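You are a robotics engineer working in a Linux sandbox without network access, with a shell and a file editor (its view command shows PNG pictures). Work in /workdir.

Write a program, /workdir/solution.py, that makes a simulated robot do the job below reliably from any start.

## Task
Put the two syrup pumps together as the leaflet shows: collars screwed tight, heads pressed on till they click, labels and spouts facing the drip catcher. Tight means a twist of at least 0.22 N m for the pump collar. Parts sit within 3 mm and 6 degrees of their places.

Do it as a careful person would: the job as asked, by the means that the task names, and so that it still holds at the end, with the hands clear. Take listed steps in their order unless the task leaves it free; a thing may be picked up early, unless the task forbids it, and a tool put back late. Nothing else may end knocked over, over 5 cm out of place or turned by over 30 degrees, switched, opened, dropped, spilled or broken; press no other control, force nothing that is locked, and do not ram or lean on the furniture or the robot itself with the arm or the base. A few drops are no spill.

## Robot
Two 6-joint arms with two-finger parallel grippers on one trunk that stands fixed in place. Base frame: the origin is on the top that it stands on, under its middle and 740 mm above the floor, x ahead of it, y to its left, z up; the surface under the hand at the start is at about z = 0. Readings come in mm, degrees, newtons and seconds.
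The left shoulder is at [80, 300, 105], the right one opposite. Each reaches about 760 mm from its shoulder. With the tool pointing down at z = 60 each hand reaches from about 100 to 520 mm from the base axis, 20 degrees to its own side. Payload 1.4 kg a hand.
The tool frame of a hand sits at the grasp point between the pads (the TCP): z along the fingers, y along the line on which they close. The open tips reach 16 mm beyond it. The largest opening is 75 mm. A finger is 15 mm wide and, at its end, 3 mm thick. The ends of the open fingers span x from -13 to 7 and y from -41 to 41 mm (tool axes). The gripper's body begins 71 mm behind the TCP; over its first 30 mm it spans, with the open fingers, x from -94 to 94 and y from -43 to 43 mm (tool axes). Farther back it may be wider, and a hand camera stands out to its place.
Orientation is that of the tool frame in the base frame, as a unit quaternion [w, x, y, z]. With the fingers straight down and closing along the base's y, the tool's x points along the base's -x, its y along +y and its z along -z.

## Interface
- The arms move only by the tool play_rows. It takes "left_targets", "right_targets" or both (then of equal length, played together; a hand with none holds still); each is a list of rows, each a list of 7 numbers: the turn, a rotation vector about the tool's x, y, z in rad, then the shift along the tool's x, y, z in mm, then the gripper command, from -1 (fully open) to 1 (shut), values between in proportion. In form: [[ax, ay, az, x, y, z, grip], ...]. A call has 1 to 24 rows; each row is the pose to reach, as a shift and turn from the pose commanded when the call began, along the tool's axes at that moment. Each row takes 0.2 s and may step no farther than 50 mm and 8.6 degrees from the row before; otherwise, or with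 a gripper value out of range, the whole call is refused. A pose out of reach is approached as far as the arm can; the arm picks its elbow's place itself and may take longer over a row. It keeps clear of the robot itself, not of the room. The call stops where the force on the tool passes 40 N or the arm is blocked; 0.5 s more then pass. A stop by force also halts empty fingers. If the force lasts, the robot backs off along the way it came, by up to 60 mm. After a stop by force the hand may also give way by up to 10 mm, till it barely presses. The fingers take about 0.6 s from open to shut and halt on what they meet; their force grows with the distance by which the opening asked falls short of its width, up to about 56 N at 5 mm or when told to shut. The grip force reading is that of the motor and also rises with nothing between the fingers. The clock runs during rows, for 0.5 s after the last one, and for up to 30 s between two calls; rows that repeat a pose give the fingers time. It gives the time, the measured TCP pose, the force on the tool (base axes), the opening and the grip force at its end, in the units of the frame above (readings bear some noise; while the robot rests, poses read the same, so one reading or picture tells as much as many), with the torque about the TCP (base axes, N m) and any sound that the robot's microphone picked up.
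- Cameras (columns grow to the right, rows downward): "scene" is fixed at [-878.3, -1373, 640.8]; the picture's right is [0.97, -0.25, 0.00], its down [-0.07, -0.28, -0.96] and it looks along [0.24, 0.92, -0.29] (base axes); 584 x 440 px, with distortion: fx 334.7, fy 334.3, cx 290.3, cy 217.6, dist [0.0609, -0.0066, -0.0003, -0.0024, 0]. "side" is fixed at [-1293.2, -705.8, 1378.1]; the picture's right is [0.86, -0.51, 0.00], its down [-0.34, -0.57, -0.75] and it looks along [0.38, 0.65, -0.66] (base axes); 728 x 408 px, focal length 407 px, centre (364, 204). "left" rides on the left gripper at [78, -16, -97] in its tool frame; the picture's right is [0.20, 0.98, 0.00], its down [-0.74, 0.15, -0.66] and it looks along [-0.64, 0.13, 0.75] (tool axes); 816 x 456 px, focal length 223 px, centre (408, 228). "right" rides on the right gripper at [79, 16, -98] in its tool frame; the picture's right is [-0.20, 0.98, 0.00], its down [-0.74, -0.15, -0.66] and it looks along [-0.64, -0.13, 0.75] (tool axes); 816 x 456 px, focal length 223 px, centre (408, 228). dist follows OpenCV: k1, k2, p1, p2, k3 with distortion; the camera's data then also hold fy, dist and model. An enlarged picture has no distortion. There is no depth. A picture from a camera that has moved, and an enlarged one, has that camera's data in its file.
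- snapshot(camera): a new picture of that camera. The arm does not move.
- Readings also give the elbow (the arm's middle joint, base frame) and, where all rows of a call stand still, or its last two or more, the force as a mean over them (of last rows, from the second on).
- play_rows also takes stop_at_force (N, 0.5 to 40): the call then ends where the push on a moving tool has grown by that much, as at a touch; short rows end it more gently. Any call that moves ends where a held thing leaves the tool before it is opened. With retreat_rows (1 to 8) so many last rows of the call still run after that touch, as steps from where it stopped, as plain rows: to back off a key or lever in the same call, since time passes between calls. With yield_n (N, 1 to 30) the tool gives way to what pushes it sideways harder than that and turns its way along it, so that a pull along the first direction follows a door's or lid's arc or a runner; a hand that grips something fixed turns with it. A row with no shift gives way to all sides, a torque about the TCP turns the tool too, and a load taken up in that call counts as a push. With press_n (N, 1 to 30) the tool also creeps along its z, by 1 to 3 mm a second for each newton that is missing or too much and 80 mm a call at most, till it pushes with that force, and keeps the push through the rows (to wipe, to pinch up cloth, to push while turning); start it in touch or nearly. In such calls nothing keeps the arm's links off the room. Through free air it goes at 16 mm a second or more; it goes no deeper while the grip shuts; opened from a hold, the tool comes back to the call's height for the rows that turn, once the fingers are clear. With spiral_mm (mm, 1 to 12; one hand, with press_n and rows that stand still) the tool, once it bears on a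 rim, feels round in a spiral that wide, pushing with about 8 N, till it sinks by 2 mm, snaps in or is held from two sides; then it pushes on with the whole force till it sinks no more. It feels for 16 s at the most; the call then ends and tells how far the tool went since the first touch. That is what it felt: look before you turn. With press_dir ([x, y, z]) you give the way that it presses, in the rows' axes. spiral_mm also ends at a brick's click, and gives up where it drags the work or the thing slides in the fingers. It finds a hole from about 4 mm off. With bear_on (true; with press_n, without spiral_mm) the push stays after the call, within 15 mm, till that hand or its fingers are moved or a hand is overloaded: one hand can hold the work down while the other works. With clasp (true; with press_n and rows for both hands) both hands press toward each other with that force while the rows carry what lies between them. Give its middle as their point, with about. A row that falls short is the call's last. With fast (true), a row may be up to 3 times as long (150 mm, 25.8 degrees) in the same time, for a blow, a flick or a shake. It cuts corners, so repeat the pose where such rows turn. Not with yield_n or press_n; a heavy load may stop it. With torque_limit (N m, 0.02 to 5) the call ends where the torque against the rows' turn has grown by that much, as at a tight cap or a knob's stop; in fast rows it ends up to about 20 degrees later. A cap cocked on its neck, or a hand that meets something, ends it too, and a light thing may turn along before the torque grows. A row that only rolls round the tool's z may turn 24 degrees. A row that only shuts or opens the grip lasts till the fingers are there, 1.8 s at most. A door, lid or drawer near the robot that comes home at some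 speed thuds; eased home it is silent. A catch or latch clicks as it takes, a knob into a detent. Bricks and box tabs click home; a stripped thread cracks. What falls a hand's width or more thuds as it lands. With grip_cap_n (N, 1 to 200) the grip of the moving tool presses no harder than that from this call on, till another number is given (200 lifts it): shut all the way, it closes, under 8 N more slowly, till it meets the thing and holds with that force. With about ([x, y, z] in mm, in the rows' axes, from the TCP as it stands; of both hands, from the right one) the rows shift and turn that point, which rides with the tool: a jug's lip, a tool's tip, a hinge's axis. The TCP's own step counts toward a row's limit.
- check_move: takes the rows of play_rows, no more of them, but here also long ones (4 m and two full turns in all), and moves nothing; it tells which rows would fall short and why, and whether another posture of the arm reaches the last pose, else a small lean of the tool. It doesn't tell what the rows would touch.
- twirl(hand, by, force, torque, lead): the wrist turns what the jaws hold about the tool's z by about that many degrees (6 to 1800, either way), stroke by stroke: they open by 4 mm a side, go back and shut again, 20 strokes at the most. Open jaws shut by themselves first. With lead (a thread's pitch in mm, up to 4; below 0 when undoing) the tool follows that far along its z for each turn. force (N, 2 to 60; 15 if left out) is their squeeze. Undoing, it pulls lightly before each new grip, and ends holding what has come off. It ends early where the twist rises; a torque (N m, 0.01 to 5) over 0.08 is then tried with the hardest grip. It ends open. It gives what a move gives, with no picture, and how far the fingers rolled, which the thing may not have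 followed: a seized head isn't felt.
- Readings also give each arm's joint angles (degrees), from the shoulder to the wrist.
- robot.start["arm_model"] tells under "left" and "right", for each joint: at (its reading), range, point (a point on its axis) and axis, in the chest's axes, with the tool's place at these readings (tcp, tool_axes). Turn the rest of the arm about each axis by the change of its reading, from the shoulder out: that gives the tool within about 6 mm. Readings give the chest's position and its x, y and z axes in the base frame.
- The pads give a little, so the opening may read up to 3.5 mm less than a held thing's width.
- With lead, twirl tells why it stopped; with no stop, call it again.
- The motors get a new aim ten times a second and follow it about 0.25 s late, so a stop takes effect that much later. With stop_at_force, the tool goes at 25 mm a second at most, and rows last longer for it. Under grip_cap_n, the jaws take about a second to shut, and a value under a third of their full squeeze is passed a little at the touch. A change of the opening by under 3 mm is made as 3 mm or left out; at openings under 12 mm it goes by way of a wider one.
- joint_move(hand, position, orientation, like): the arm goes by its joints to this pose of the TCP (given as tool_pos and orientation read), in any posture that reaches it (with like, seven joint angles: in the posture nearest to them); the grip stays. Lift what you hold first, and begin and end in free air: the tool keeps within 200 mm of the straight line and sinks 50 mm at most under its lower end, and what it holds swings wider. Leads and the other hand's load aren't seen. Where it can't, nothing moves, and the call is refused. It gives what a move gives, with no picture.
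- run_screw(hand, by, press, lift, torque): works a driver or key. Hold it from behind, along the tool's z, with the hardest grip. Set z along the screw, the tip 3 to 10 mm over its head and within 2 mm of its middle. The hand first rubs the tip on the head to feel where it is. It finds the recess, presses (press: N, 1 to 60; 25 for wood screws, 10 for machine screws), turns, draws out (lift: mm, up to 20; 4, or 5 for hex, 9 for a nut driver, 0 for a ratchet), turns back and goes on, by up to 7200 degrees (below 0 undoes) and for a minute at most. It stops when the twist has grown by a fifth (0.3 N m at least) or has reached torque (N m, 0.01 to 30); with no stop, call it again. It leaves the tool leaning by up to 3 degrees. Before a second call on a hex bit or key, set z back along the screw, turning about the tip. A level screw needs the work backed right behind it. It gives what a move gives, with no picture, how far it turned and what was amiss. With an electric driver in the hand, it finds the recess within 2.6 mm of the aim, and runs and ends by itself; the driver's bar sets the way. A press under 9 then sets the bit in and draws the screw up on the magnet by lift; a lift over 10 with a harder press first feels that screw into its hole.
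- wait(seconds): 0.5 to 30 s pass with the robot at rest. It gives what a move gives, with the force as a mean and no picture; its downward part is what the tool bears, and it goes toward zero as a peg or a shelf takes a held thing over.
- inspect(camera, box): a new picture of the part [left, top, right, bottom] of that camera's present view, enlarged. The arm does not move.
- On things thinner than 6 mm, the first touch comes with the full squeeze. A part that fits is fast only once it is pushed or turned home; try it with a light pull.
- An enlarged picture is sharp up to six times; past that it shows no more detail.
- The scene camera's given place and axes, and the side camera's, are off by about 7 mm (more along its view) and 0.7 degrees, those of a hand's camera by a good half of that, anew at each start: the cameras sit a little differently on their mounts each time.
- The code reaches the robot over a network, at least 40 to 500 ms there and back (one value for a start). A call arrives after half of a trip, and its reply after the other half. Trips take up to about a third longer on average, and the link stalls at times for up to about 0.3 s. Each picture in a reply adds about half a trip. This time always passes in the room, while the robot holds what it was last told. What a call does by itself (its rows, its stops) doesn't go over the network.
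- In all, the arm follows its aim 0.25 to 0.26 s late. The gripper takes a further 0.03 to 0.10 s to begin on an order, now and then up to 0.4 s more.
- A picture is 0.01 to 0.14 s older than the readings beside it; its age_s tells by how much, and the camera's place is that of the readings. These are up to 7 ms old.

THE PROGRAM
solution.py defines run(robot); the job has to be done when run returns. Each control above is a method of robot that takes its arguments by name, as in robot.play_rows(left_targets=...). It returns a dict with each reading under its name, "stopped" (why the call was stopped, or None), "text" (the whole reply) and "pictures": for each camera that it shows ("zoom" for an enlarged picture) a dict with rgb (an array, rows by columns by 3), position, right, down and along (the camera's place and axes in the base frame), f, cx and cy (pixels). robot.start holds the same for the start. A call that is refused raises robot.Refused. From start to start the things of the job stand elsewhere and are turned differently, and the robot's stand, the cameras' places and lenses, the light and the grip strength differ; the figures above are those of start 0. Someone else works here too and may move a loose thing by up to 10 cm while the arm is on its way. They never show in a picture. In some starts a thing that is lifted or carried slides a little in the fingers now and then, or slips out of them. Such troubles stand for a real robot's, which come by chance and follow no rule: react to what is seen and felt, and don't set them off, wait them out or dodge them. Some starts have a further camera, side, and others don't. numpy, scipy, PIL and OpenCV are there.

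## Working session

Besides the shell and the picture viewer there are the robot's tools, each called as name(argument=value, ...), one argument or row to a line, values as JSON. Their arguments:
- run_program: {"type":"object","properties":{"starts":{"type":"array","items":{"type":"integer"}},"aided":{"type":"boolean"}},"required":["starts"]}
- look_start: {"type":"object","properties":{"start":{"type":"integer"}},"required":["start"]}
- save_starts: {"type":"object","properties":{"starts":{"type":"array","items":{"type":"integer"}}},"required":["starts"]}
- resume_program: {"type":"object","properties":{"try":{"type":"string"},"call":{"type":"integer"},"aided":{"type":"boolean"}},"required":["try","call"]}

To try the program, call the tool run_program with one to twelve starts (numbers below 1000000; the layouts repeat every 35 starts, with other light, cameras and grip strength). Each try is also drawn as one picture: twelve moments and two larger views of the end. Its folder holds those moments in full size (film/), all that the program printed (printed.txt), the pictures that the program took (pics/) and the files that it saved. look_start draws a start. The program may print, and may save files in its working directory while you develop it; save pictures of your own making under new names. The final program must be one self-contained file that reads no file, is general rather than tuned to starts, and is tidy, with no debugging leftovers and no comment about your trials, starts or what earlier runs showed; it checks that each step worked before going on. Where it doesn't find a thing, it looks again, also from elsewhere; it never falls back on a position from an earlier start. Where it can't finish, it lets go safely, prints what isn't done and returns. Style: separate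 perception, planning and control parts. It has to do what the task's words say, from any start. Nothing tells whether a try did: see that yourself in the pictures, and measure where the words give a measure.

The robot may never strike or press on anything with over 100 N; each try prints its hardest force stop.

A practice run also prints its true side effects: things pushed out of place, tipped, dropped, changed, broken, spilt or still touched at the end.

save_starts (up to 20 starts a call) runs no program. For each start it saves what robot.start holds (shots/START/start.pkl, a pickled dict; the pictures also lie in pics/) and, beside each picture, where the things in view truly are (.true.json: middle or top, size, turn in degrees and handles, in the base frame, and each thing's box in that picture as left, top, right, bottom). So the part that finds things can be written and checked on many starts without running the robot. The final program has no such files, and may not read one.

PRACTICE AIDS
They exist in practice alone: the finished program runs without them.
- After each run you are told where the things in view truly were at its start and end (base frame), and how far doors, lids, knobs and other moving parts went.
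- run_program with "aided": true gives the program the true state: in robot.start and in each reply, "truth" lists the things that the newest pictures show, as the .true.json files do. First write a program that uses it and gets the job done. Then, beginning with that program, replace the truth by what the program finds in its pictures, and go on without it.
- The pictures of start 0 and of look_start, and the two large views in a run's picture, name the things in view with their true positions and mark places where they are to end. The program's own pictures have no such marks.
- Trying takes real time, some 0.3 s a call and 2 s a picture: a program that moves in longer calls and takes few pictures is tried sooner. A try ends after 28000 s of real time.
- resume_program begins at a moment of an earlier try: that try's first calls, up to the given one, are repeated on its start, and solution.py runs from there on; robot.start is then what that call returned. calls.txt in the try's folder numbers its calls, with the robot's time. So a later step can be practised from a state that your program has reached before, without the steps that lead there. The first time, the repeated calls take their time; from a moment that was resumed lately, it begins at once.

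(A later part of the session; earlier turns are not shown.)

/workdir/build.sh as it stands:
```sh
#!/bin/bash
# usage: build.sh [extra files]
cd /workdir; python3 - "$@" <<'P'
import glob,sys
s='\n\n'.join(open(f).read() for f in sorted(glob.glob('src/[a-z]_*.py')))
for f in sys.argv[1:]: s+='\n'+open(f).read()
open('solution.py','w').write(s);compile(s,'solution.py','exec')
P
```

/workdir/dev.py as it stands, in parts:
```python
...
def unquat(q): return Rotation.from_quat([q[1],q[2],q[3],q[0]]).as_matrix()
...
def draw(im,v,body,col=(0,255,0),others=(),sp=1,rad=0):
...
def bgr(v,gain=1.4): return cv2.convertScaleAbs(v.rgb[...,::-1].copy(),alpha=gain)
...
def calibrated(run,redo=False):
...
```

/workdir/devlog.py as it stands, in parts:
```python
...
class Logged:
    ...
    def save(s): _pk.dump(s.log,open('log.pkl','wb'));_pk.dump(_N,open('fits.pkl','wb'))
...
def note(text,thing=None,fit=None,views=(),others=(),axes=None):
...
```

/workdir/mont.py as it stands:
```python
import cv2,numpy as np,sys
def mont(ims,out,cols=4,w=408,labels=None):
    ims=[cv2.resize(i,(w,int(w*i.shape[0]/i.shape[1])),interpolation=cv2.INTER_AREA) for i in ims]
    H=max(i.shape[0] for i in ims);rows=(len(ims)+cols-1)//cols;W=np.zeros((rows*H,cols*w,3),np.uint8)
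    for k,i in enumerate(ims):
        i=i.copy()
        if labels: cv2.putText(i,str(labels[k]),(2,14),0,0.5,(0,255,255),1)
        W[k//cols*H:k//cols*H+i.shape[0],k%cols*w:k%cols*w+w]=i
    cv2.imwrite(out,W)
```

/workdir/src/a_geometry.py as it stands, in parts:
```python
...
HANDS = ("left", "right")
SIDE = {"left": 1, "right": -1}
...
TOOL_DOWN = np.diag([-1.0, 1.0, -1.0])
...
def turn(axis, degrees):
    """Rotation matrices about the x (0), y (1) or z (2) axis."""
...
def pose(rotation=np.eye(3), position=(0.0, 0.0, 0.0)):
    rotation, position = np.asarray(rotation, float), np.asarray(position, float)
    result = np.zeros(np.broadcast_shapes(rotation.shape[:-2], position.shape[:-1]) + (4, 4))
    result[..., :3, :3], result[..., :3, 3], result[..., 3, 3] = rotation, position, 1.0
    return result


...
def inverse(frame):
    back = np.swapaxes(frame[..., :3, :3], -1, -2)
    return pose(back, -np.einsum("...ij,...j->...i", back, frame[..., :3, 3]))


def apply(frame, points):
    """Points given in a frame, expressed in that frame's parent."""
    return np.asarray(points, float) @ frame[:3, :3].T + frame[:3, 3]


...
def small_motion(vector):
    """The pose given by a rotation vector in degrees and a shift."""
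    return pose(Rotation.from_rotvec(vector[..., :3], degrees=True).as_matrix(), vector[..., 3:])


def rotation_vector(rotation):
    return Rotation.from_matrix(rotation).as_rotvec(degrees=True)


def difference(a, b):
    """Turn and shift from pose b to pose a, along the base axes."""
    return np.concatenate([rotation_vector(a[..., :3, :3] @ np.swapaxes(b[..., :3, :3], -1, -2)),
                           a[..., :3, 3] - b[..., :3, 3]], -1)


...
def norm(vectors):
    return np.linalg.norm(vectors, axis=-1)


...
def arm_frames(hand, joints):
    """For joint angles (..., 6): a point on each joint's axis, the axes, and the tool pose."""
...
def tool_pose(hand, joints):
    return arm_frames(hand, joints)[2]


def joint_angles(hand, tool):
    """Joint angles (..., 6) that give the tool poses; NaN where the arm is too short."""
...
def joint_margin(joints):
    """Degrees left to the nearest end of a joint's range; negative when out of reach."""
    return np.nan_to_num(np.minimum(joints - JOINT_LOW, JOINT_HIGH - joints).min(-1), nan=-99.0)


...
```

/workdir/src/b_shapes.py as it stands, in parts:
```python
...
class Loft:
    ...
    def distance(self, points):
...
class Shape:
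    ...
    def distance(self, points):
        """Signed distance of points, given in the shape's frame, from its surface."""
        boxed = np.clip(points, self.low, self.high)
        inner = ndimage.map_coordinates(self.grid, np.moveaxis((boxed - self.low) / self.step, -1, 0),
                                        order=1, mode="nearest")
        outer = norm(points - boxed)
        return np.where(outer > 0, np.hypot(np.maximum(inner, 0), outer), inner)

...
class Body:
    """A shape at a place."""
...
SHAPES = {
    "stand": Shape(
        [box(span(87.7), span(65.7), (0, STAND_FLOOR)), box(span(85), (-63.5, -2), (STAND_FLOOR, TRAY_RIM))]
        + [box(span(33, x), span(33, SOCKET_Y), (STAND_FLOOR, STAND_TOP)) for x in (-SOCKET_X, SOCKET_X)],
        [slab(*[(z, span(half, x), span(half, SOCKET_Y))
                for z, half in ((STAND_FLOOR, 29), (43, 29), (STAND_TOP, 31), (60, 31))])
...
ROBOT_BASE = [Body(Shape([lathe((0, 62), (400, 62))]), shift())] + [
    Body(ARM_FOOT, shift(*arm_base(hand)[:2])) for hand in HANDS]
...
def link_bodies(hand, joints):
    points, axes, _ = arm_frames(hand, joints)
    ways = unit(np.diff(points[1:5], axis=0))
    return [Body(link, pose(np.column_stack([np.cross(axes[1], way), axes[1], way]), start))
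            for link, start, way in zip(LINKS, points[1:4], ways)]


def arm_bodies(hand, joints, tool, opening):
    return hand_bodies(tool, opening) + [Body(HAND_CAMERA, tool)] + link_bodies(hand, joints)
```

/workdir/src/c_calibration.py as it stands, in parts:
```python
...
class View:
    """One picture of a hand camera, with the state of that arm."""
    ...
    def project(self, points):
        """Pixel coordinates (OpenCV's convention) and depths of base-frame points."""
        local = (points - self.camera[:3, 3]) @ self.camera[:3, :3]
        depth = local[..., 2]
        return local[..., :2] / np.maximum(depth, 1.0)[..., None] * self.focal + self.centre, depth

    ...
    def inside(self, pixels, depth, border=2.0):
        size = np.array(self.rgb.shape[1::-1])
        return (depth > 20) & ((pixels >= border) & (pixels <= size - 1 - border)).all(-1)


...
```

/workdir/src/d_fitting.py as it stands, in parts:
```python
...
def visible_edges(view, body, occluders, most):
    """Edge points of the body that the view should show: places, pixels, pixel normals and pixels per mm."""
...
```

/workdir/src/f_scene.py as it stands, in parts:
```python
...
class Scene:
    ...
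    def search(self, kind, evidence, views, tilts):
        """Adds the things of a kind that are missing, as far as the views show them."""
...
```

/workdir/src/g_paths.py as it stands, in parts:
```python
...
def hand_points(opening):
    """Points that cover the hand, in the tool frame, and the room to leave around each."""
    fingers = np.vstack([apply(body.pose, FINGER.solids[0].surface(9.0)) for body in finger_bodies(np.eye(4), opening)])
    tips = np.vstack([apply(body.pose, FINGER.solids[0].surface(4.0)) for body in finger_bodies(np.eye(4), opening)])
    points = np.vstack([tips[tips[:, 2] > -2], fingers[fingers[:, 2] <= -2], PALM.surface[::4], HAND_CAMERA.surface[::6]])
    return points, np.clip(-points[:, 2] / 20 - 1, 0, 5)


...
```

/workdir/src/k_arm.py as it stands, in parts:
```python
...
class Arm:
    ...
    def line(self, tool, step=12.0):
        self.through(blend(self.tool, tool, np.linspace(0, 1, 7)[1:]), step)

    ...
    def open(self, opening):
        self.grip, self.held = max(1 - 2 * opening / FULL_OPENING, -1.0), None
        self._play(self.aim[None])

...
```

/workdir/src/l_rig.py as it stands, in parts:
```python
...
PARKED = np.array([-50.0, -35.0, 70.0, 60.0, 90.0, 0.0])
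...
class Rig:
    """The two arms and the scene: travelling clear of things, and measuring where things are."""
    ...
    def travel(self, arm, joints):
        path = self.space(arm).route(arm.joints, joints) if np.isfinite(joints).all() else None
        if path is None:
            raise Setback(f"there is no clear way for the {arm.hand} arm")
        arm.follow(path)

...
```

```bash
cd /workdir; cut -c1-150 runs/010_start0/notes.txt | grep -v '^ '
```

```text
40 t79 label 0 0.45
40 t79 label 2 0.48
40 t79 CHECKPOINT survey
40 t79 move catcher right tilt 10 final True
44 t0 #0 measure catcher s0.76 n167 d[-0.2  0.1  0.3  1.4 -0.4 -1.7] at [191.8  27.9   1.7]
47 t0 #1 measure catcher s0.76 n165 d[-0.1  0.   0.  -0.6  0.6 -0.6] at [191.2  28.5   1.1]
54 t126 gripped catcher 53.7 of 53.2 miss 0.7
56 t0 #2 held catcher s0.72 n151 d[-1.1  0.2  0.5 -1.3 -0.7 -0. ] at [191.5  29.8  20.8]
64 t0 #3 held catcher s0.75 n153 d[-0.5  0.2  0.  -0.1  0.3  0.1] at [263.7  15.2  40.5]
65 t0 #4 measure stand s0.68 n113 d[-0.2 -0.4 -0.2  1.6 -0.6  1. ] at [315.2  10.    1.9]
70 t0 #5 held catcher s0.74 n153 d[-0.2  0.1  0.2  0.3 -0.  -0.2] at [265.   15.8  20.8]
71 t0 #6 measure stand s0.61 n128 d[ 0.  -0.  -0.  -0.1  0.3 -0.6] at [315.   10.3   1.3]
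76 t140 over catcher [-0.4 -0.   0.2 -0.1 -1.1  2.2]
78 t142 lowered catcher [ 0.1 -0.2  0.2  0.   0.   0.3] F [2.1 5.8 1.5]
80 t0 #7 held catcher s0.75 n151 d[-0.1 -0.  -0.  -0.2 -0.1  0.2] at [265.5  16.5  16.8]
85 t0 #8 measure catcher s0.68 n217 d[ 0.2 -1.   0.6  4.5  0.6 -5.6] at [270.   16.9   8. ]
85 t0 CHECKPOINT catcher
85 t0 move brown jar left tilt 20 final False
90 t0 #9 measure brown jar s0.52 n181 d[-0.3 -0.1 -0.2  2.1 -0.6  0.8] at [361.1 174.9   3.5]
93 t0 #10 measure brown jar s0.49 n173 d[-0.2  0.1 -0.3  0.  -0.8  0.2] at [361.  173.8   3.7]
100 t166 gripped brown jar 55.4 of 56.0 miss 0.9
102 t0 #11 held brown jar s0.58 n162 d[ 0.4 -1.  -0.6 -3.  -0.7  0.8] at [363.5 172.4  26.9]
104 t0 #12 held brown jar s0.57 n162 d[-0.1  0.  -0.1 -0.4  0.2  0.1] at [364.5 156.2  24.3]
107 t172 set down gone 0.3
111 t0 #13 measure brown jar s0.43 n182 d[-0.   0.  -0.1 -1.4  1.9  0.8] at [365.  157.    0.8]
111 t0 move brown jar left tilt 30 final True
114 t0 #14 measure brown jar s0.56 n176 d[ 0.1 -0.2  0.5  0.9  8.8  2.1] at [366.1 165.9   2.9]
117 t0 #15 measure brown jar s0.56 n170 d[ 0.1 -0.2  0.7 -0.1 -1.   0.7] at [366.3 164.9   3.6]
125 t190 gripped brown jar 55.4 of 56.0 miss 1.0
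127 t0 #16 held brown jar s0.63 n159 d[-0.1 -0.2  0.1  0.   0.7 -0.8] at [364.6 166.   27.3]
134 t0 #17 held brown jar s0.63 n157 d[ 0.2  0.1 -0.2  0.  -0.1 -0.2] at [349.7  51.8  65.1]
135 t0 #18 measure stand s0.52 n42 d[-0.1  0.  -0.  -1.1 -1.6  1.5] at [313.9   8.7   2.8]
143 t0 #19 held brown jar s0.62 n159 d[ 0.1 -0.1  0.1  0.1 -0.3 -0. ] at [349.8  49.9  54.8]
144 t0 #20 measure stand s0.51 n57 d[-0.1  0.1  0.1  0.1  0.1  0.5] at [313.9   8.7   3.3]
149 t209 over brown jar [ 0.2  0.2  0.2 -0.3  0.6 42. ]
152 t211 lowered brown jar [-0.2 -0.4  0.1  0.1 -0.4 37.3] F [ 5.1 -1.6  6.2]
154 t0 #21 held brown jar s0.63 n153 d[ 0.2  0.8 -0.3  1.4 -0.2 -0.3] at [349.4  52.6  48.2]
159 t0 #22 measure brown jar s0.27 n159 d[ 0.1  0.1 -1.8 -1.5 -2.7  2.4] at [348.1  48.1  13.7]
159 t0 move honey jar right tilt 40 final True
163 t0 #23 measure honey jar s0.52 n167 d[-0.2 -0.2 -1.3  4.  -0.8  0.4] at [543.2 -44.    3.6]
166 t0 #24 measure honey jar s0.57 n155 d[-0.2  0.  -0.6  0.2 -0.2 -0.2] at [543.4 -44.4   3.4]
173 t235 gripped honey jar 55.4 of 56.0 miss 2.1
175 t0 #25 held honey jar s0.61 n119 d[-1.   0.3 -1.6  3.6 -1.5  0.2] at [540.8 -50.9  26.2]
179 t0 #26 held honey jar s0.64 n117 d[-0.8  1.9  0.6 -0.   0.1 -0.1] at [335.8 -39.   66.8]
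180 t0 #27 measure stand s0.71 n75 d[ 0.2  0.2 -0.3 -1.  -0.9 -1. ] at [312.9   7.9   2.3]
187 t0 #28 held honey jar s0.66 n116 d[ 0.2 -0.   0.1  0.1  0.3 -0.3] at [337.2 -40.9  55.1]
188 t0 #29 measure stand s0.70 n103 d[-0.1  0.1  0.2 -0.2  0.7 -0.1] at [312.7   8.6   2.2]
193 t250 over honey jar [ 0.   0.1  0.1 -0.2  0.  44.8]
200 t255 lowered honey jar [ 0.2 -0.5 -0.3  2.   1.  23.1] F [0.4 1.5 1.3]
202 t0 #30 held honey jar s0.68 n101 d[ 0.2 -0.2 -0.2 -0.5 -0.2  0.6] at [340.3 -40.4  33.1]
207 t0 #31 measure honey jar s0.67 n145 d[ 0.  -0.1 -0.2  3.2 -0.1 -0.3] at [340.7 -40.8   9.9]
207 t0 CHECKPOINT jars
207 t0 move barrel left tilt 90 final True
212 t0 #32 measure barrel s0.77 n166 d[ 0.1  1.5 -0.1  0.1 -2.7  0.8] at [211.2 160.3   9.2]
219 t0 #33 measure barrel s0.77 n167 d[-0.  -0.5  0.2  0.3 -0.2  0.4] at [211.5 160.4  10.3]
227 t290 gripped barrel 0.0 of 32.4 miss 51.9
227 t290 Traceback (most recent call last):
<run_path>.Setback: the fingers missed the barrel
```

```bash
cd /workdir && cat >> dev.py <<'E'
def load_fits(run):
    F=pickle.load(open(f'runs/{run}/fits.pkl','rb'))
    for f in F:
        f['V']=[]
        for d in f['views']:
            g=glob.glob(f"runs/{run}/im{d['n']:04d}*.png");g=[x for x in g if 'zoom' in x or d['hand'] in x][0]
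            f['V'].append(lambda d=d,g=g:View(d['hand'],cv2.imread(g)[...,::-1].copy(),d['focal'],d['centre'],d['joints'],d['play'],d['opening'],d['camera'],d['mount']))
    return F
def fit_image(f,k=0,pose_=None,gain=1.5):
    v=f['V'][k]();b=Body(SHAPES[f['kind']],f['pose'] if pose_ is None else pose_);im=bgr(v,gain)
    P,px,_,_=visible_edges(v,b,[Body(SHAPES[k],p) for k,p in f['others'] if norm(p[:3,3]-b.pose[:3,3])<300],400)
    for u in px: cv2.circle(im,(int(round(u[0]*8)),int(round(u[1]*8))),9,(0,255,0),-1,cv2.LINE_AA,3)
    return im
def sheet(ims,cols=2,w=680,out='pics/a.png'):
    ims=[cv2.resize(i,(w,int(w*456/816)),interpolation=cv2.INTER_AREA) for i in ims];ims+=[ims[0]*0]*(-len(ims)%cols)
    cv2.imwrite(out,np.vstack([np.hstack(ims[i:i+cols]) for i in range(0,len(ims),cols)]))
E
cat > show.py <<'E'
# show.py run item...   item: #fit or picture number ; options w= c=
exec(open('dev.py').read())
run=sys.argv[1];o=dict(w=560,c=3);ims=[];F=None
for a in sys.argv[2:]:
    if '=' in a: o[a[0]]=int(a[2:]);continue
    r=run
    if ':' in a: r,a=a.split(':');F=None
    if a[0]=='f': F=F or load_fits(r);im=fit_image(F[int(a[1:])])
    else: im=cv2.convertScaleAbs(cv2.imread(sorted(glob.glob(f'runs/{r}/im{int(a):04d}*.png'))[-1]),alpha=1.5)
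    cv2.putText(im,a,(8,30),0,1,(0,0,255),2);ims.append(im)
    if r!=run: F=None
sheet(ims,o['c'],o['w'])
E
```

```text
(no output)
```

```bash
cd /workdir && cat > calls.py <<'E'
# calls.py run a b : per call: commanded step (base axes), reading step, force
exec(open('dev.py').read());np.set_printoptions(precision=1)
L=pickle.load(open(f'runs/{sys.argv[1]}/log.pkl','rb'));rd=lambda r,h:pose(unquat(r[h+'_orientation']),r[h+'_tool_pos'])
cmd={h:rd(L[0][3],h) for h in HANDS};R=[tuple(map(int,a.split('-'))) for a in sys.argv[2:]];last=dict(cmd)
for n,name,kw,r in L[1:]:
    for h in HANDS:
        if h+'_targets' in kw:
            row=np.array(kw[h+'_targets'][-1]);c0=cmd[h];cmd[h]=cmd[h]@small_motion(np.r_[np.degrees(row[:3]),row[3:6]]);T=rd(r,h)
            if any(a<=n<=b for a,b in R):
                lag=difference(cmd[h],T)
                print(n,h[0],len(kw[h+'_targets']),'cmd',difference(cmd[h],c0)[3:],'got',difference(T,last[h])[3:],'lag',lag[3:],'%.1f'%norm(lag[:3]),'F',np.array(r[h+'_wrist_force']),'Tz %.2f'%r[h+'_wrist_torque'][2],'o',r[h+'_opening'],(r['stopped'] or '')[:60],'|'.join(l for l in r['text'].split('\n') if not l.startswith(('left_','right_','chest','time','left j','right j')))[:200])
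            last[h]=T
            if r['stopped']: cmd[h]=T
E
export OMP_NUM_THREADS=1; python3 calls.py 010_start0 71-78 145-153 189-201 208-227
```

```text
72 r 1 cmd [ 0.5  0.7 -2.7] got [ 0.7  0.5 -4. ] lag [-0.3 -0.8 -0.5] 0.4 F [-2.4 -4.1 -1. ] Tz -0.06 o 53.7  
73 r 1 cmd [-1.1  0.4  2.4] got [-1.2  0.5  0.4] lag [-0.2 -0.9  1.5] 0.3 F [ 0.  -0.1  0.3] Tz -0.02 o 53.7  
74 r 1 cmd [-2.1  1.   2.1] got [-1.   0.  -0.1] lag [-1.3  0.1  3.6] 0.4 F [ 0.5  0.6 -0.9] Tz 0.03 o 53.7  
75 r 1 cmd [0.  0.3 2.2] got [-0.7 -1.1  1.2] lag [-0.6  1.5  4.6] 0.7 F [-0.1 -0.9 -1.7] Tz 0.01 o 53.7  
76 r 1 cmd [0.6 1.3 1.2] got [0.5 0.6 0.1] lag [-0.5  2.2  5.7] 0.9 F [ 1.2  1.  -0.8] Tz 0.00 o 53.7  
77 r 2 cmd [-0.3 -0.8 -5.2] got [ 0.   1.1 -1.3] lag [-0.7  0.3  1.7] 0.3 F [1.8 2.4 1.9] Tz -0.03 o 53.7  
78 r 1 cmd [-0.  -0.8 -3.8] got [ 0.1 -0.2  0. ] lag [-0.9 -0.3 -2.1] 0.4 F [2.1 5.8 1.5] Tz -0.02 o 53.7  
145 l 1 cmd [ 0.2  0.5 -1. ] got [ 0.2  0.7 -1.2] lag [ 1.7  0.2 -0.8] 0.3 F [ 0.3 -0.8  0.1] Tz -0.03 o 55.4  
146 l 1 cmd [-0.2 -0.1  0.6] got [0.3 0.3 0.1] lag [ 1.2 -0.2 -0.3] 0.3 F [-0.8 -1.3 -0.8] Tz 0.01 o 55.4  
147 l 1 cmd [-0.4 -0.3  0.5] got [-0.3 -0.1 -0.1] lag [ 1.1 -0.4  0.3] 0.3 F [ 0.3 -0.5  0.4] Tz -0.02 o 55.4  
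148 l 1 cmd [-0.5 -0.6  0.6] got [-0.5 -0.6  0. ] lag [ 1.1 -0.4  1. ] 0.4 F [-0.3  0.8 -1.1] Tz -0.05 o 55.4  
149 l 1 cmd [-1.  -1.3  0.6] got [-0.7 -0.6 -0.2] lag [ 0.8 -1.1  1.8] 0.6 F [-0.2  1.7 -0.7] Tz -0.05 o 55.4  
150 l 2 cmd [-0.3  0.1 -4.9] got [ 0.  -0.9 -4.7] lag [ 0.5 -0.2  1.5] 0.3 F [ 3.  -0.8  0.4] Tz -0.06 o 55.4  
151 l 1 cmd [-0.1  0.8 -4. ] got [ 0.1  0.5 -0.4] lag [ 0.3  0.2 -2. ] 0.2 F [-3.9  3.9 -2. ] Tz -0.02 o 55.4  
152 l 1 cmd [ 0.3  0.5 -4. ] got [-0.1  1.   0.1] lag [ 0.8 -0.4 -6.1] 0.5 F [ 5.1 -1.6  6.2] Tz -0.09 o 55.4  
189 r 1 cmd [ 1.2 -0.1 -2.6] got [ 1.   1.6 -2.2] lag [ 0.9 -0.   2.4] 0.6 F [2.1 6.3 2.3] Tz -0.03 o 55.4  
190 r 1 cmd [-0.9 -0.9  0.3] got [-0.9 -1.5 -1.9] lag [1.  0.6 4.6] 0.7 F [ 0.3  0.5 -1.7] Tz 0.00 o 55.4  
191 r 1 cmd [ 0.9 -0.6  1.9] got [ 0.6 -0.8 -0.3] lag [1.3 0.9 6.8] 1.0 F [-0.5  0.8 -3.2] Tz -0.02 o 55.4  
192 r 1 cmd [0.5 0.  2.2] got [0.3 0.1 3.9] lag [1.5 0.8 5.1] 1.1 F [-3.  -5.6 -5.4] Tz 0.00 o 55.4  
193 r 1 cmd [-0.   0.3 -1.1] got [-0.1  0.4  0.5] lag [1.5 0.7 3.5] 1.2 F [-0.8  0.  -1.2] Tz 0.02 o 55.4  
194 r 1 cmd [-0.1  0.2 -2.2] got [-0.5  0.8 -0.5] lag [1.9 0.1 1.8] 1.0 F [0.4 1.9 0.6] Tz -0.01 o 55.4  
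195 r 2 cmd [-0.8  0.6 -4. ] got [-0.5 -0.6 -4.7] lag [1.6 1.3 2.5] 1.0 F [0.3 0.9 0.2] Tz -0.04 o 55.4  
196 r 1 cmd [-0.   0.1 -4. ] got [-0.3  1.3 -2.7] lag [1.9 0.1 1.2] 0.8 F [2.7 6.3 2.3] Tz 0.04 o 55.4  
197 r 1 cmd [-0.5  0.6 -4. ] got [ 0.8  0.5 -3.3] lag [0.5 0.2 0.5] 0.5 F [1.2 0.2 1. ] Tz 0.03 o 55.4  
198 r 1 cmd [-0.   0.1 -4. ] got [ 0.4  0.3 -4. ] lag [ 0.1 -0.   0.5] 0.4 F [1.5 1.7 2.5] Tz 0.10 o 55.4  
199 r 1 cmd [-0.   0.1 -4. ] got [ 0.2 -0.6 -4.8] lag [-0.1  0.7  1.3] 0.3 F [1.  2.3 0.1] Tz 0.03 o 55.4  
200 r 1 cmd [ 0.1 -0.  -4. ] got [-0.5  0.3 -1.7] lag [ 0.5  0.4 -1. ] 0.3 F [0.4 1.5 1.3] Tz 0.01 o 55.4  
208 r 20 cmd [-102.5 -440.5  304.8] got [-102.  -441.   310.8] lag [ 0.2  0.6 -1.5] 0.3 F [1.1 2.3 4.6] Tz -0.10 o 73.4  
209 l 1 cmd [-0. -0. -0.] got [ 1.1 -0.6  2.5] lag [-0.  -0.4  0.2] 0.2 F [ 0.4 -1.   1.9] Tz -0.02 o 49.0  
210 l 16 cmd [  80.6 -205.8 -254.8] got [  81.3 -205.6 -252.5] lag [-0.8 -0.7 -2.2] 0.8 F [ 1.2 -0.4  1.7] Tz 0.05 o 49.0  
211 l 15 cmd [-163.6  -55.9 -161.8] got [-162.2  -57.9 -161.9] lag [-2.2  1.3 -2.1] 0.7 F [ 0.5 -0.7  1.2] Tz 0.02 o 49.0  
213 l 3 cmd [ -1.8  -2.4 -25.1] got [-0.4  0.3 -1.6] lag [ -3.6  -1.4 -25.6] 2.1 F [1.3 0.1 1.1] Tz 0.02 o 49.0  left hand out of reach, approached as far as the arm can: row 1 (row 1: the arm would meet the robot's body; short by 6.0 mm and 0.0 degrees)
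214 l 2 cmd [ -3.7   1.7 -13.3] got [0.  0.1 0.1] lag [ -7.4   0.2 -39. ] 4.0 F [-0.2  0.6  0.6] Tz -0.03 o 49.0  left hand out of reach, approached as far as the arm can: row 1 (row 1: the arm would meet the robot's body; short by 7.0 mm and 1.0 degrees)
215 l 1 cmd [-1.5  0.4 -2.3] got [-0.8 -0.2 -1.3] lag [ -8.1   0.8 -39.9] 4.6 F [ 0.8 -2.4  2.3] Tz -0.01 o 49.0  
216 l 1 cmd [ 1.6  0.7 -0.2] got [ 0.5  0.  -0.1] lag [ -7.    1.4 -40. ] 4.8 F [-1. -2.  1.] Tz 0.04 o 49.0  
217 l 1 cmd [ 0.7  0.2 -0. ] got [ 0.7  0.2 -0.3] lag [ -7.    1.5 -39.7] 4.5 F [-0.5 -1.4  0.5] Tz -0.01 o 49.0  
218 l 1 cmd [-0.3 -0.1  0. ] got [-0.4  0.5 -0.3] lag [ -7.    0.9 -39.4] 4.6 F [ 0.3 -1.2  1.5] Tz -0.01 o 49.0  
220 l 8 cmd [ -3.6   3.  -27. ] got [-0.6  2.4  1.6] lag [ -9.9   1.5 -68. ] 4.7 F [0.1 0.  0.7] Tz -0.01 o 49.0  left hand out of reach, approached as far as the arm can: row 5 (row 5: the arm would meet the robot's body; short by 6.0 mm and 0.0 degrees)
221 l 8 cmd [ 0. -0.  0.] got [ 1.8 -0.4 -0.2] lag [-11.7   1.9 -67.8] 5.2 F [-0.4 -1.2  1.5] Tz 0.06 o 49.0  
222 l 1 cmd [-1.5 -0.5  0. ] got [-0.7 -0.4  0. ] lag [-12.5   1.9 -67.8] 5.1 F [ 0.9 -1.1  2.4] Tz 0.01 o 49.0  
223 l 1 cmd [-1.4 -0.1  0. ] got [-1.8 -0.3 -0.3] lag [-12.    2.1 -67.5] 5.1 F [0.6 1.6 0.5] Tz -0.04 o 49.0  
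224 l 1 cmd [ 0.  -0.1 -0. ] got [-0.1  0.   0. ] lag [-11.9   2.  -67.5] 5.0 F [0.9 0.3 0.7] Tz -0.03 o 49.0  
225 l 1 cmd [ 0.4  0.1 -0. ] got [ 0.2 -0.4 -0.5] lag [-11.7   2.5 -67. ] 5.0 F [ 0.4 -1.2  1.7] Tz 0.05 o 49.0  
226 l 1 cmd [ 0.2  0.  -0. ] got [0.  0.1 0.1] lag [-11.5   2.4 -67.1] 5.0 F [-0.3 -0.4  0.5] Tz 0.03 o 49.0  
227 l 1 cmd [0. 0. 0.] got [-0.1  0.2 -0.4] lag [-11.4   2.2 -66.7] 5.0 F [ 0.3 -0.8  0.5] Tz 0.00 o 0.0  
```

```bash
cd /workdir && cat > t.py <<'E'
exec(open('dev.py').read())
L=pickle.load(open('runs/010_start0/log.pkl','rb'));rd=lambda r,h:pose(unquat(r[h+'_orientation']),r[h+'_tool_pos'])
T=rd(L[214][3],'left');q=joint_angles('left',T);print(T,q,arm_frames('left',q)[0])
for nm,b in zip('f1 f2 palm cam l1 l2 l3'.split(),arm_bodies('left',q,T,49)):
    P=apply(b.pose,b.shape.surface);print(nm,[round(o.distance(P).min()) for o in ROBOT_BASE+link_bodies('left',q)[:1]])
# friction
import matplotlib
E
OMP_NUM_THREADS=1 python3 t.py; ls runs/010_start0/film; python3 show.py 010_start0 212 f14 f22 f18 f7 f8
```

```text
[[  0.99  -0.01  -0.14 104.4 ]
 [ -0.    -1.     0.05 187.1 ]
 [ -0.14  -0.05  -0.99  75.5 ]
 [  0.     0.     0.     1.  ]] [  78.94  -32.79  138.16   79.     82.8  -101.57] [[ 60.   300.   105.  ]
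 [ 63.84 280.37 105.  ]
 [ 36.4  420.7  326.92]
 [ 84.78 173.25 319.85]
 [ 83.7  178.78 246.07]
 [ 83.7  178.78 246.07]]
f1 [76, 65, 341, 73]
f2 [146, 24, 410, 12]
palm [71, 26, 336, 28]
cam [122, 84, 364, 94]
l1 [178, -44, 440, 0]
l2 [82, 138, 378, -30]
l3 [81, 100, 358, 86]
00_0s.png
01_21s.png
02_33s.png
03_55s.png
04_76s.png
05_123s.png
06_138s.png
07_161s.png
08_190s.png
09_226s.png
10_253s.png
11_289s.pngTraceback (most recent call last):
  File "/workdir/t.py", line 7, in <module>
    import matplotlib
ModuleNotFoundError: No module named 'matplotlib'
```

View /workdir/pics/a.png

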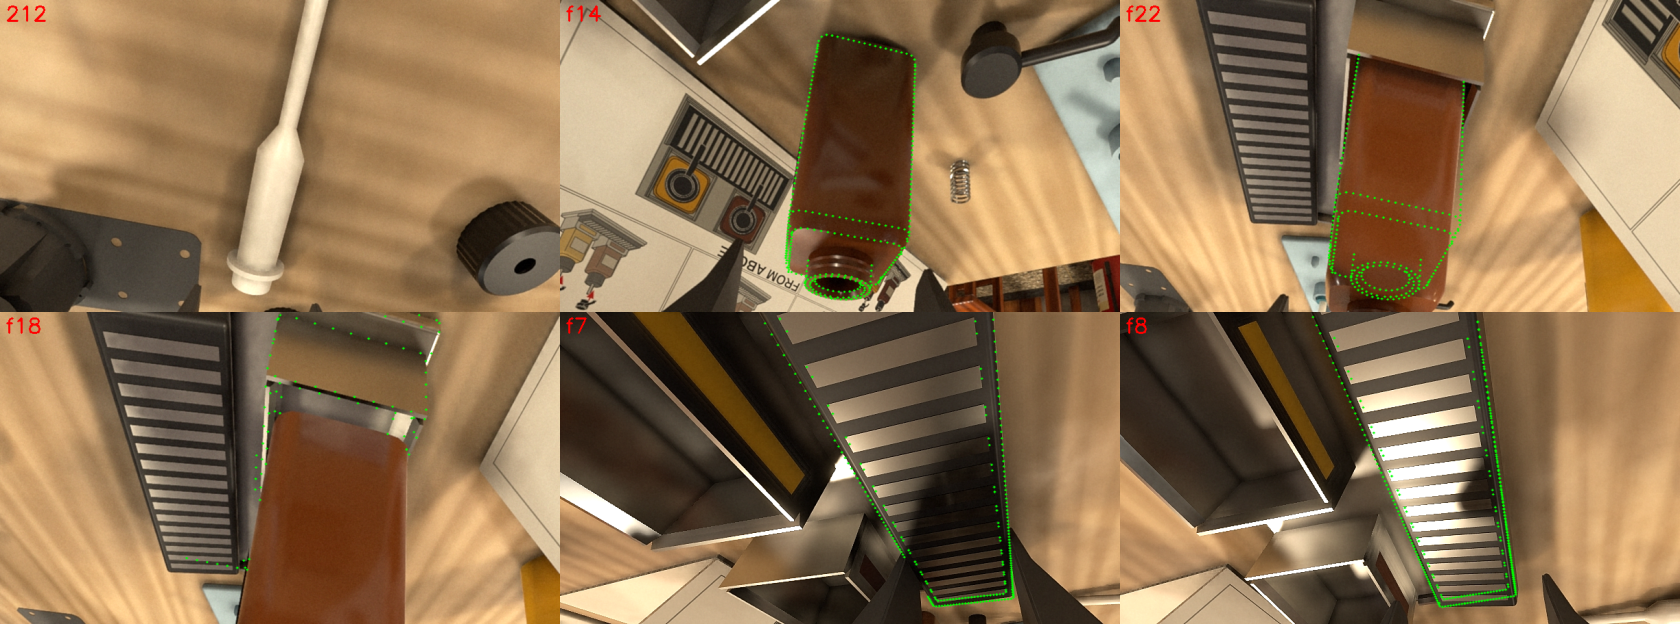

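View /workdir/runs/010_start0/film.png

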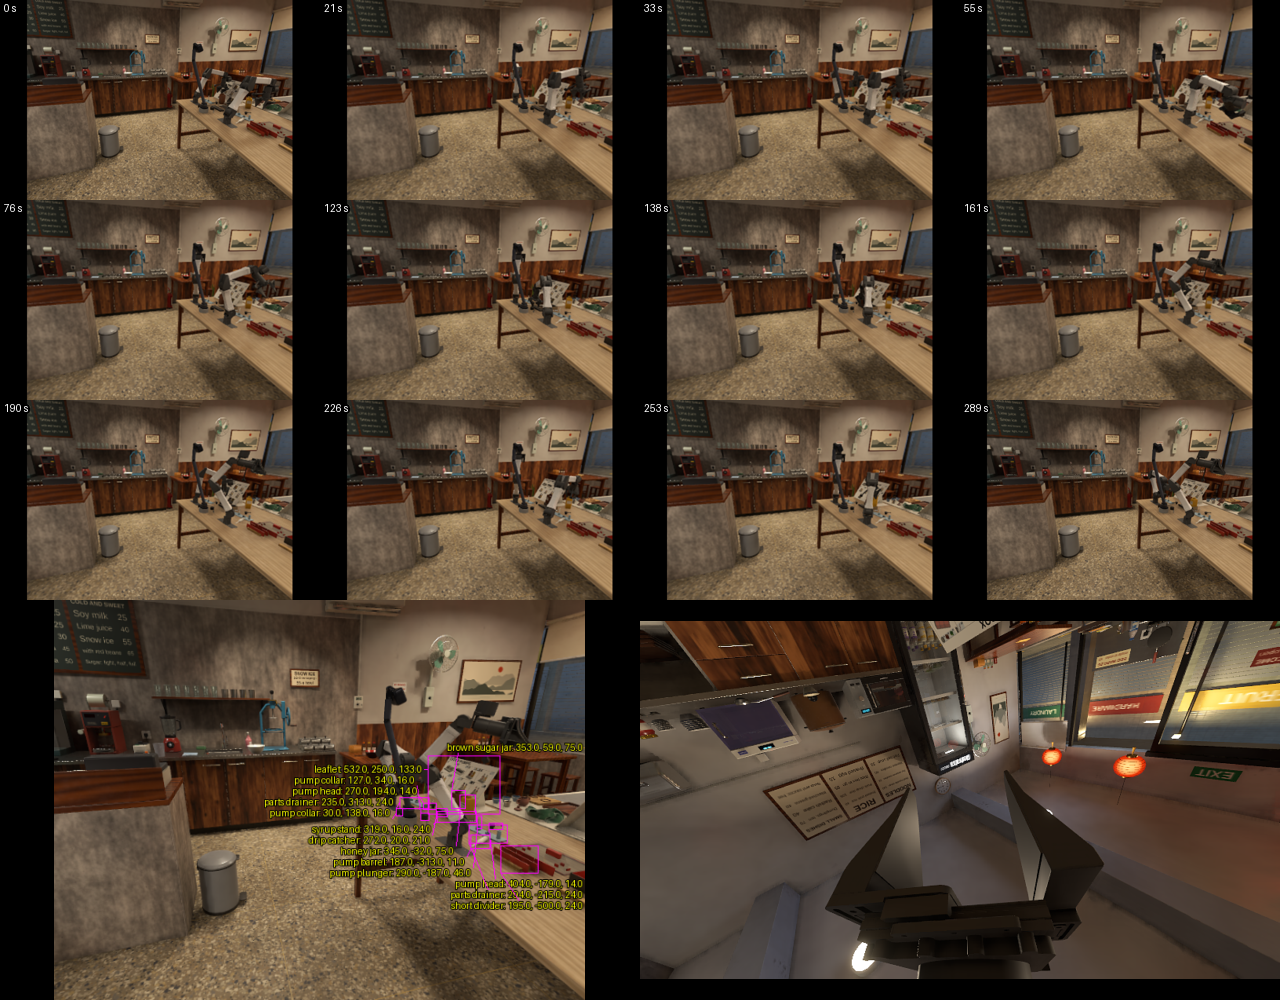

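```bash
cd /workdir && cat > t.py <<'E'
exec(open('dev.py').read())
rd=lambda r,h:pose(unquat(r[h+'_orientation']),r[h+'_tool_pos'])
im=np.full((4*250,6*260,3),255,np.uint8)
for i,run in enumerate(['010_start0','010_start1','010_start5','010_start17']):
    L=pickle.load(open(f'runs/{run}/log.pkl','rb'));cmd={h:rd(L[0][3],h) for h in HANDS};last=dict(cmd)
    for j in range(6):
        cv2.line(im,(j*260,i*250+125),(j*260+255,i*250+125),(200,200,200));cv2.line(im,(j*260+130,i*250),(j*260+130,i*250+245),(200,200,200))
        for y in(-.5,.5): cv2.line(im,(j*260,int(i*250+125+y*120)),(j*260+255,int(i*250+125+y*120)),(230,230,230))
    for n,name,kw,r in L[1:]:
        if 'out of reach' in r['text'] or r.get('stopped'): break
        for h in HANDS:
            if h+'_targets' in kw:
                row=np.array(kw[h+'_targets'][-1]);cmd[h]=cmd[h]@small_motion(np.r_[np.degrees(row[:3]),row[3:6]]);T=rd(r,h)
                q=np.delete(r[h+'_joint angles'],2);q=joint_angles(h,T);mv=q-joint_angles(h,last[h]);lag=joint_angles(h,cmd[h])-q;last[h]=T
                if n>41 and np.isfinite(lag).all():
                    for j in range(6): cv2.circle(im,(int(j*260+130+np.arcsinh(mv[j]*5)*20),int(i*250+125-lag[j]*120)),2,(255,0,0) if h=='left' else (0,0,255),-1)
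cv2.imwrite('pics/a.png',im)
E
OMP_NUM_THREADS=1 python3 t.py
cat > exp5.py <<'E'
def run(robot):
    R=Logged(robot);rig=Rig(R);out=[];rng=np.random.default_rng(int(abs(robot.start['left_tool_pos'][0]*10+robot.start['right_tool_pos'][2]*7)))
    try:
        for hand,arm in rig.arms.items(): arm.line(pose(turn(1,-25)@TOOL_DOWN,(340,300*SIDE[hand],235)),30.)
        rig.travel(rig.arms['right'],PARKED);arm=rig.arms['left'];rig.travel(arm,np.array([35.,-5,100,70,90,0]))
        q0=joint_angles('left',arm.aim)
        while len(out)<350:
            T=pose(turn(2,rng.uniform(-180,180))@turn(1,rng.uniform(0,1)**1.5*70)@turn(2,rng.uniform(0,360))@TOOL_DOWN,(rng.uniform(-40,220),rng.uniform(-120,380),rng.uniform(15,200)))
            q=joint_angles('left',T)
            if joint_margin(q)<3 or abs(q[4]-90)>65: continue
            P=apply(T,hand_points(75)[0]);d=min(b.distance(P).min() for b in ROBOT_BASE+link_bodies('left',q)[:1])
            if not -30<d<35: continue
            Q=np.linspace(q0,q,21)[1:];S=inverse(arm.aim)@tool_pose('left',Q);S=np.array(S)
            rows=np.c_[np.radians(rotation_vector(S[:,:3,:3])),S[:,:3,3],np.full(len(S),rng.choice([-1,0.2]))]
            try: t=robot.check_move(left_targets=rows.tolist())
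            except robot.Refused as e: t=dict(text='REFUSED '+str(e))
            out.append((Q,rows[0,6],{k:v for k,v in t.items() if k!='pictures'}))
    except Exception as e:
        note(_tb.format_exc());print(repr(e)[:200])
    finally: R.save();_pk.dump(out,open('probe.pkl','wb'))
E
./build.sh devlog.py exp5.py
```

```text
(no output)
```

View /workdir/pics/a.png

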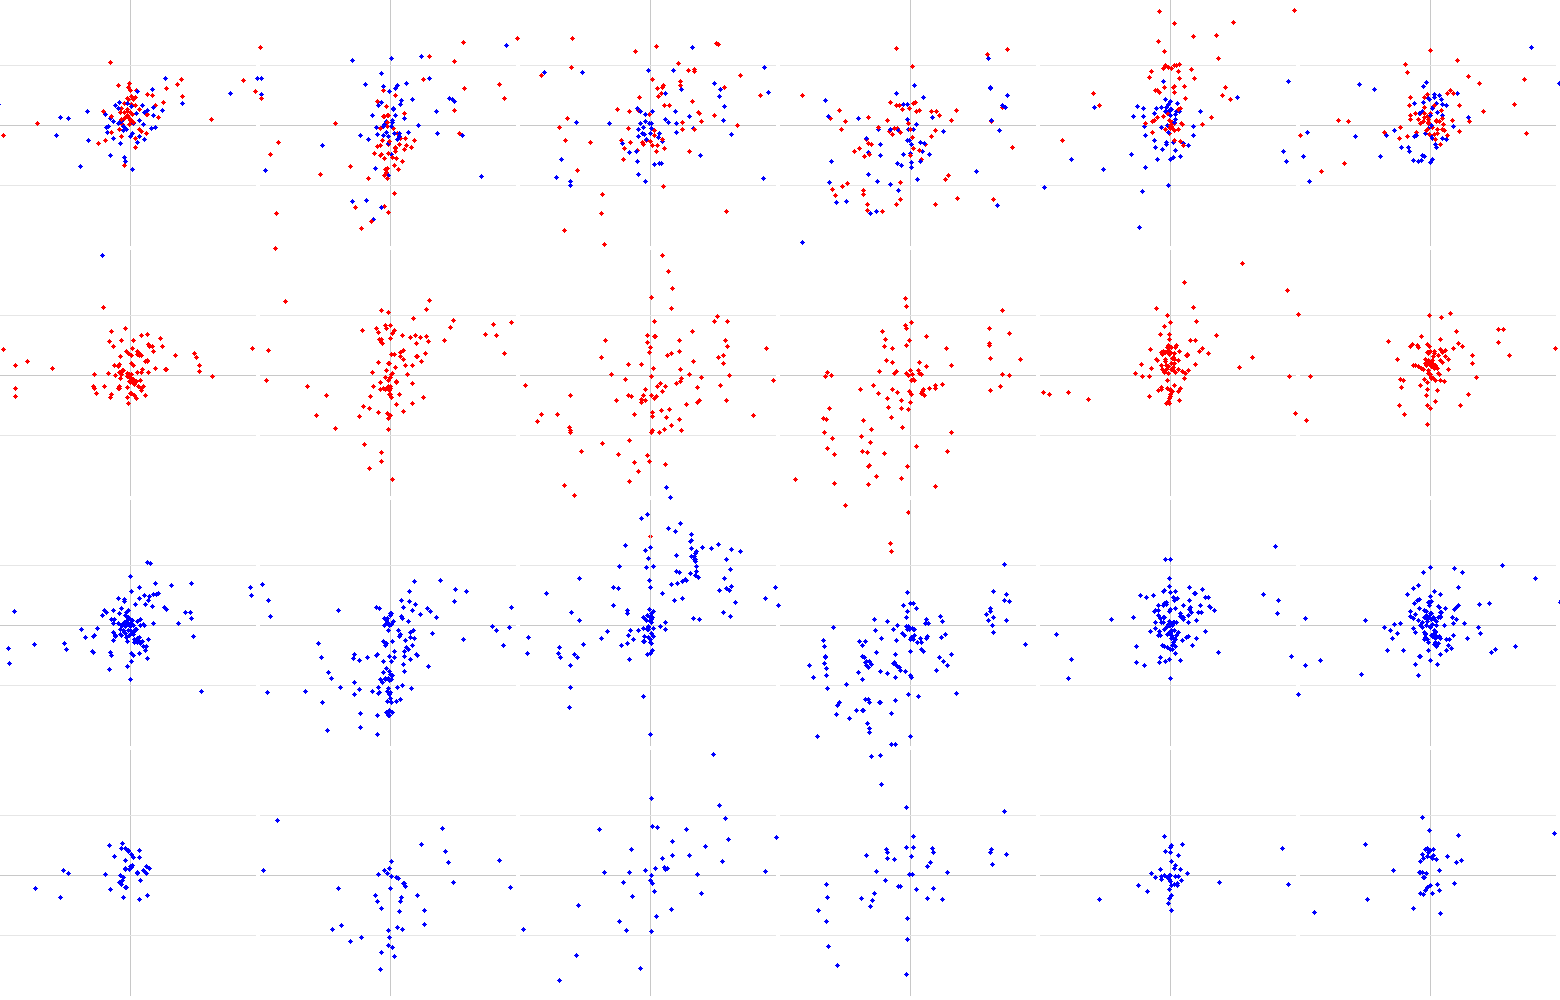

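run_program(
  starts=[0],
  aided=true,
)

```text
start 0: the program ran to its end; ended at 28 s after 354 calls; force stops 0; side effects: none; picture: runs/011_start0/film.png
truly, at the start (base frame, mm): syrup stand middle [319.0, 16.0, 24.0], turned -95.0 degrees; drip catcher middle [195.0, 30.0, 9.0], turned -90.0 degrees; brown sugar jar middle [358.0, 180.0, 67.0], turned 85.0 degrees; pump barrel middle [145.0, 167.0, 11.0], turned -90.0 degrees; pump spring middle [339.0, 267.0, 15.0], turned 7.0 degrees; honey jar middle [545.0, -31.0, 67.0], turned -38.0 degrees; pump barrel middle [187.0, -313.0, 11.0], turned 109.0 degrees; pump plunger middle [290.0, -187.0, 46.0], turned -83.0 degrees; pump collar middle [30.0, 138.0, 16.0], turned 128.0 degrees; pump head middle [270.0, 194.0, 14.0], turned -111.0 degrees; pump collar middle [127.0, 34.0, 16.0], turned -169.0 degrees; pump head middle [404.0, -179.0, 14.0], turned 84.0 degrees; leaflet middle [532.0, 250.0, 133.0], turned -89.0 degrees; parts drainer middle [294.0, -215.0, 24.0], turned -83.0 degrees; parts drainer middle [235.0, 313.0, 24.0], turned -84.0 degrees; rice box cover middle [363.0, -500.0, 18.0], turned -90.0 degrees
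truly, at the end (base frame, mm): syrup stand middle [319.0, 16.0, 24.0], turned -95.0 degrees; drip catcher middle [195.0, 30.0, 9.0], turned -90.0 degrees; brown sugar jar middle [358.0, 180.0, 67.0], turned 85.0 degrees; pump barrel middle [145.0, 167.0, 11.0], turned -90.0 degrees; pump spring middle [339.0, 267.0, 15.0], turned 7.0 degrees; honey jar middle [545.0, -31.0, 67.0], turned -38.0 degrees; pump barrel middle [187.0, -313.0, 11.0], turned 109.0 degrees; pump plunger middle [290.0, -187.0, 46.0], turned -83.0 degrees; pump collar middle [30.0, 138.0, 16.0], turned 128.0 degrees; pump head middle [270.0, 194.0, 14.0], turned -111.0 degrees; pump collar middle [127.0, 34.0, 16.0], turned -169.0 degrees; pump head middle [404.0, -179.0, 14.0], turned 84.0 degrees; parts drainer middle [235.0, 313.0, 24.0], turned -84.0 degrees; leaflet middle [532.0, 250.0, 133.0], turned -89.0 degrees; parts drainer middle [294.0, -215.0, 24.0], turned -83.0 degrees; short divider middle [195.0, -500.0, 24.0], turned -90.0 degrees
```

```bash
cd /workdir && cat > t.py <<'E'
exec(open('dev.py').read())
import re,collections
O=pickle.load(open('runs/011_start0/probe.pkl','rb'))
for o in O[:3]: print(o[2].keys(),o[2]['text'][:700],'\n')
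print(collections.Counter(re.sub(r'[\d.]+','N',m) for o in O for m in re.findall(r'row \d+: ([^;)]*)',o[2]['text'])))
E
OMP_NUM_THREADS=1 python3 t.py
```

```text
dict_keys(['stopped', 'text', 'every row is in reach', 'truth']) every row is in reach 

dict_keys(['stopped', 'text', 'left hand would fall short', 'truth']) left hand would fall short: row 14, 15, 16, 17, 18, 19, 20 (row 14: the arm would meet the robot's body; short by 19.0 mm and 2.0 degrees; no clear posture reaches the last pose from here; it does with the tool turned by [2.0, 28.0, -11.0] degrees about the base axes) 

dict_keys(['stopped', 'text', 'left hand would fall short', 'truth']) left hand would fall short: row 19, 20 (row 19: the arm would meet the robot's body; short by 13.0 mm and 5.0 degrees; no clear posture reaches the last pose from here; it does with the tool turned by [24.0, 15.0, -10.0] degrees about the base axes) 

Counter({"the arm would meet the robot's body": 122, 'joint N at its end (N is at the shoulder': 3, 'the arm would meet the other arm': 2, 'joint N, N at its end (N is at the shoulder': 1})
```

```bash
cd /workdir && cat > t.py <<'E'
exec(open('dev.py').read())
import re,collections
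O=pickle.load(open('runs/011_start0/probe.pkl','rb'));rows=[];ok=[]
def dist(q,op):
    T=tool_pose('left',q);B=arm_bodies('left',q,T,op);up=link_bodies('left',q)[0]
    F=np.vstack([apply(b.pose,b.shape.surface) for b in B[:2]]);parts=[F]+[apply(b.pose,b.shape.surface) for b in (B[2],B[3],B[4],B[5],B[6])]
    D=np.array([[o.distance(P).min() for o in (ROBOT_BASE[0],ROBOT_BASE[1],up)] for P in parts]);D[3,1:]=99;D[4,2]=99;D[5,2]=99
    return D
N=[a+'-'+b for a in('fing','palm','cam','upper','fore','wrist') for b in('trunk','foot','upper')]
for Q,g,t in O:
    m=re.search(r"\(row (\d+): the arm would meet the robot's body; short by ([\d.]+) mm and ([\d.]+)",t['text'])
    if m:
        k=int(m[1])-1
        if k==0: continue
        d=difference(tool_pose('left',Q[k]),tool_pose('left',Q[k-1]));sh=min(float(m[2])/norm(d[3:]),1);q=Q[k]+(Q[k-1]-Q[k])*sh
        rows.append((dist(q,75).ravel(),q,g))
    elif 'every row' in t['text']: ok.append((dist(Q[-1],75).ravel(),Q[-1],g))
pickle.dump((rows,ok),open('pics/probe.pkl','wb'))
by=collections.defaultdict(list)
for D,q,g in rows: by[N[D.argmin()]].append(int(D.min()))
for k,v in by.items(): print('bound',k,sorted(v))
A=np.array([o[0] for o in ok])
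for i,n in enumerate(N): print('ok',n,np.sort(A[:,i])[:10].astype(int))
E
OMP_NUM_THREADS=1 python3 t.py
```

```text
bound cam-trunk [-59, -58, -23, -13]
bound fing-upper [1, 4, 4, 5, 5, 5, 5, 5, 6, 6, 6, 6, 6, 6, 6, 7, 7, 7, 7, 8, 8, 8, 9, 9, 9, 9, 9, 9, 10, 10, 11, 12, 12, 14, 14, 15, 17, 17, 22, 29, 42]
bound cam-upper [-26, -24, -21, -18, -18, -18, -17, -16, -13, -13, -11, -11, -11, -10, -8, -8, -8, -6, -6, -4, -3, -3, -3, -2, -1, 0, 0, 1, 2, 4, 5, 9, 25, 27]
bound fing-trunk [-59, -57, -54, -50, -49, -49, -47, -24, -16, -14, -8, -2, 8, 14, 14]
bound fore-trunk [-59, -59, -45, -40, -25, -16, -15, 12]
bound cam-foot [-25, -1, 0, 15]
bound palm-trunk [7]
bound wrist-trunk [-56, -39, -35, -30, -29, -16]
bound fing-foot [0, 2, 4, 5, 9, 22, 30]
bound palm-upper [16, 20]
ok fing-trunk [-27 -25 -25 -25 -24 -23 -22 -22 -22 -21]
ok fing-foot [ 5 13 16 18 21 21 22 23 23 24]
ok fing-upper [ 7  8  8 10 11 13 16 18 20 20]
ok palm-trunk [-24 -22 -21 -19 -17 -17 -16 -15 -15 -15]
ok palm-foot [23 26 28 29 29 31 31 34 36 38]
ok palm-upper [18 19 25 26 27 27 29 29 31 32]
ok cam-trunk [-30 -29 -25 -22 -20 -19 -19 -19 -18 -17]
ok cam-foot [-17  -5  -2   0   2   3   3   6  12  19]
ok cam-upper [-25 -24 -14 -13 -11 -10  -7  -6  -5  -4]
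ok upper-trunk [-9 12 25 29 29 32 43 44 46 46]
ok upper-foot [99 99 99 99 99 99 99 99 99 99]
ok upper-upper [99 99 99 99 99 99 99 99 99 99]
ok fore-trunk [-59 -58 -57 -53 -53 -51 -45 -32 -28 -27]
ok fore-foot [29 32 35 39 61 63 66 71 73 87]
ok fore-upper [99 99 99 99 99 99 99 99 99 99]
ok wrist-trunk [-40 -29 -23 -16 -15 -12 -11  -7  -7  -5]
ok wrist-foot [24 30 34 41 41 41 43 45 57 60]
ok wrist-upper [99 99 99 99 99 99 99 99 99 99]
```

```bash
cd /workdir && cat > t.py <<'E'
exec(open('dev.py').read())
rows,ok=pickle.load(open('pics/probe.pkl','rb'))
def pts(q):
    T=tool_pose('left',q);B=arm_bodies('left',q,T,75);return np.vstack([apply(b.pose,b.shape.surface) for b in B[:3]])
im=np.full((900,1400,3),255,np.uint8)
for D,q,g in ok:
    P=pts(q);s=P[np.abs(P[:,1])<20]
    for p in s: cv2.circle(im,(int(300+p[0]*2),int(880-p[2]*2)),1,(200,0,0),-1)
    s=P[np.abs(P[:,0])<20]
    for p in s: cv2.circle(im,(int(1000+p[1]*2),int(880-p[2]*2)),1,(200,0,0),-1)
for x0 in(300,1000):
    for x in(-62,0,62): cv2.line(im,(x0+2*x,880),(x0+2*x,80),(0,0,255))
for z in range(0,401,50): cv2.putText(im,str(z),(0,880-2*z),0,.5,(0,0,0));cv2.line(im,(40,880-2*z),(1400,880-2*z),(220,220,220))
V,M=calibrated('008_start0');ims=[]
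for v in V:
    u,d=v.project(np.array([0,0,60.]))
    if v.inside(u,d,40):
        b=bgr(v);draw(b,v,ROBOT_BASE[0]);ims.append(b)
cv2.imwrite('pics/b.png',im[::1,::1]);sheet(ims[:4]+[cv2.resize(im,(816,456),interpolation=cv2.INTER_AREA)],2,816)
E
OMP_NUM_THREADS=1 python3 t.py
```

```text
(no output)
```

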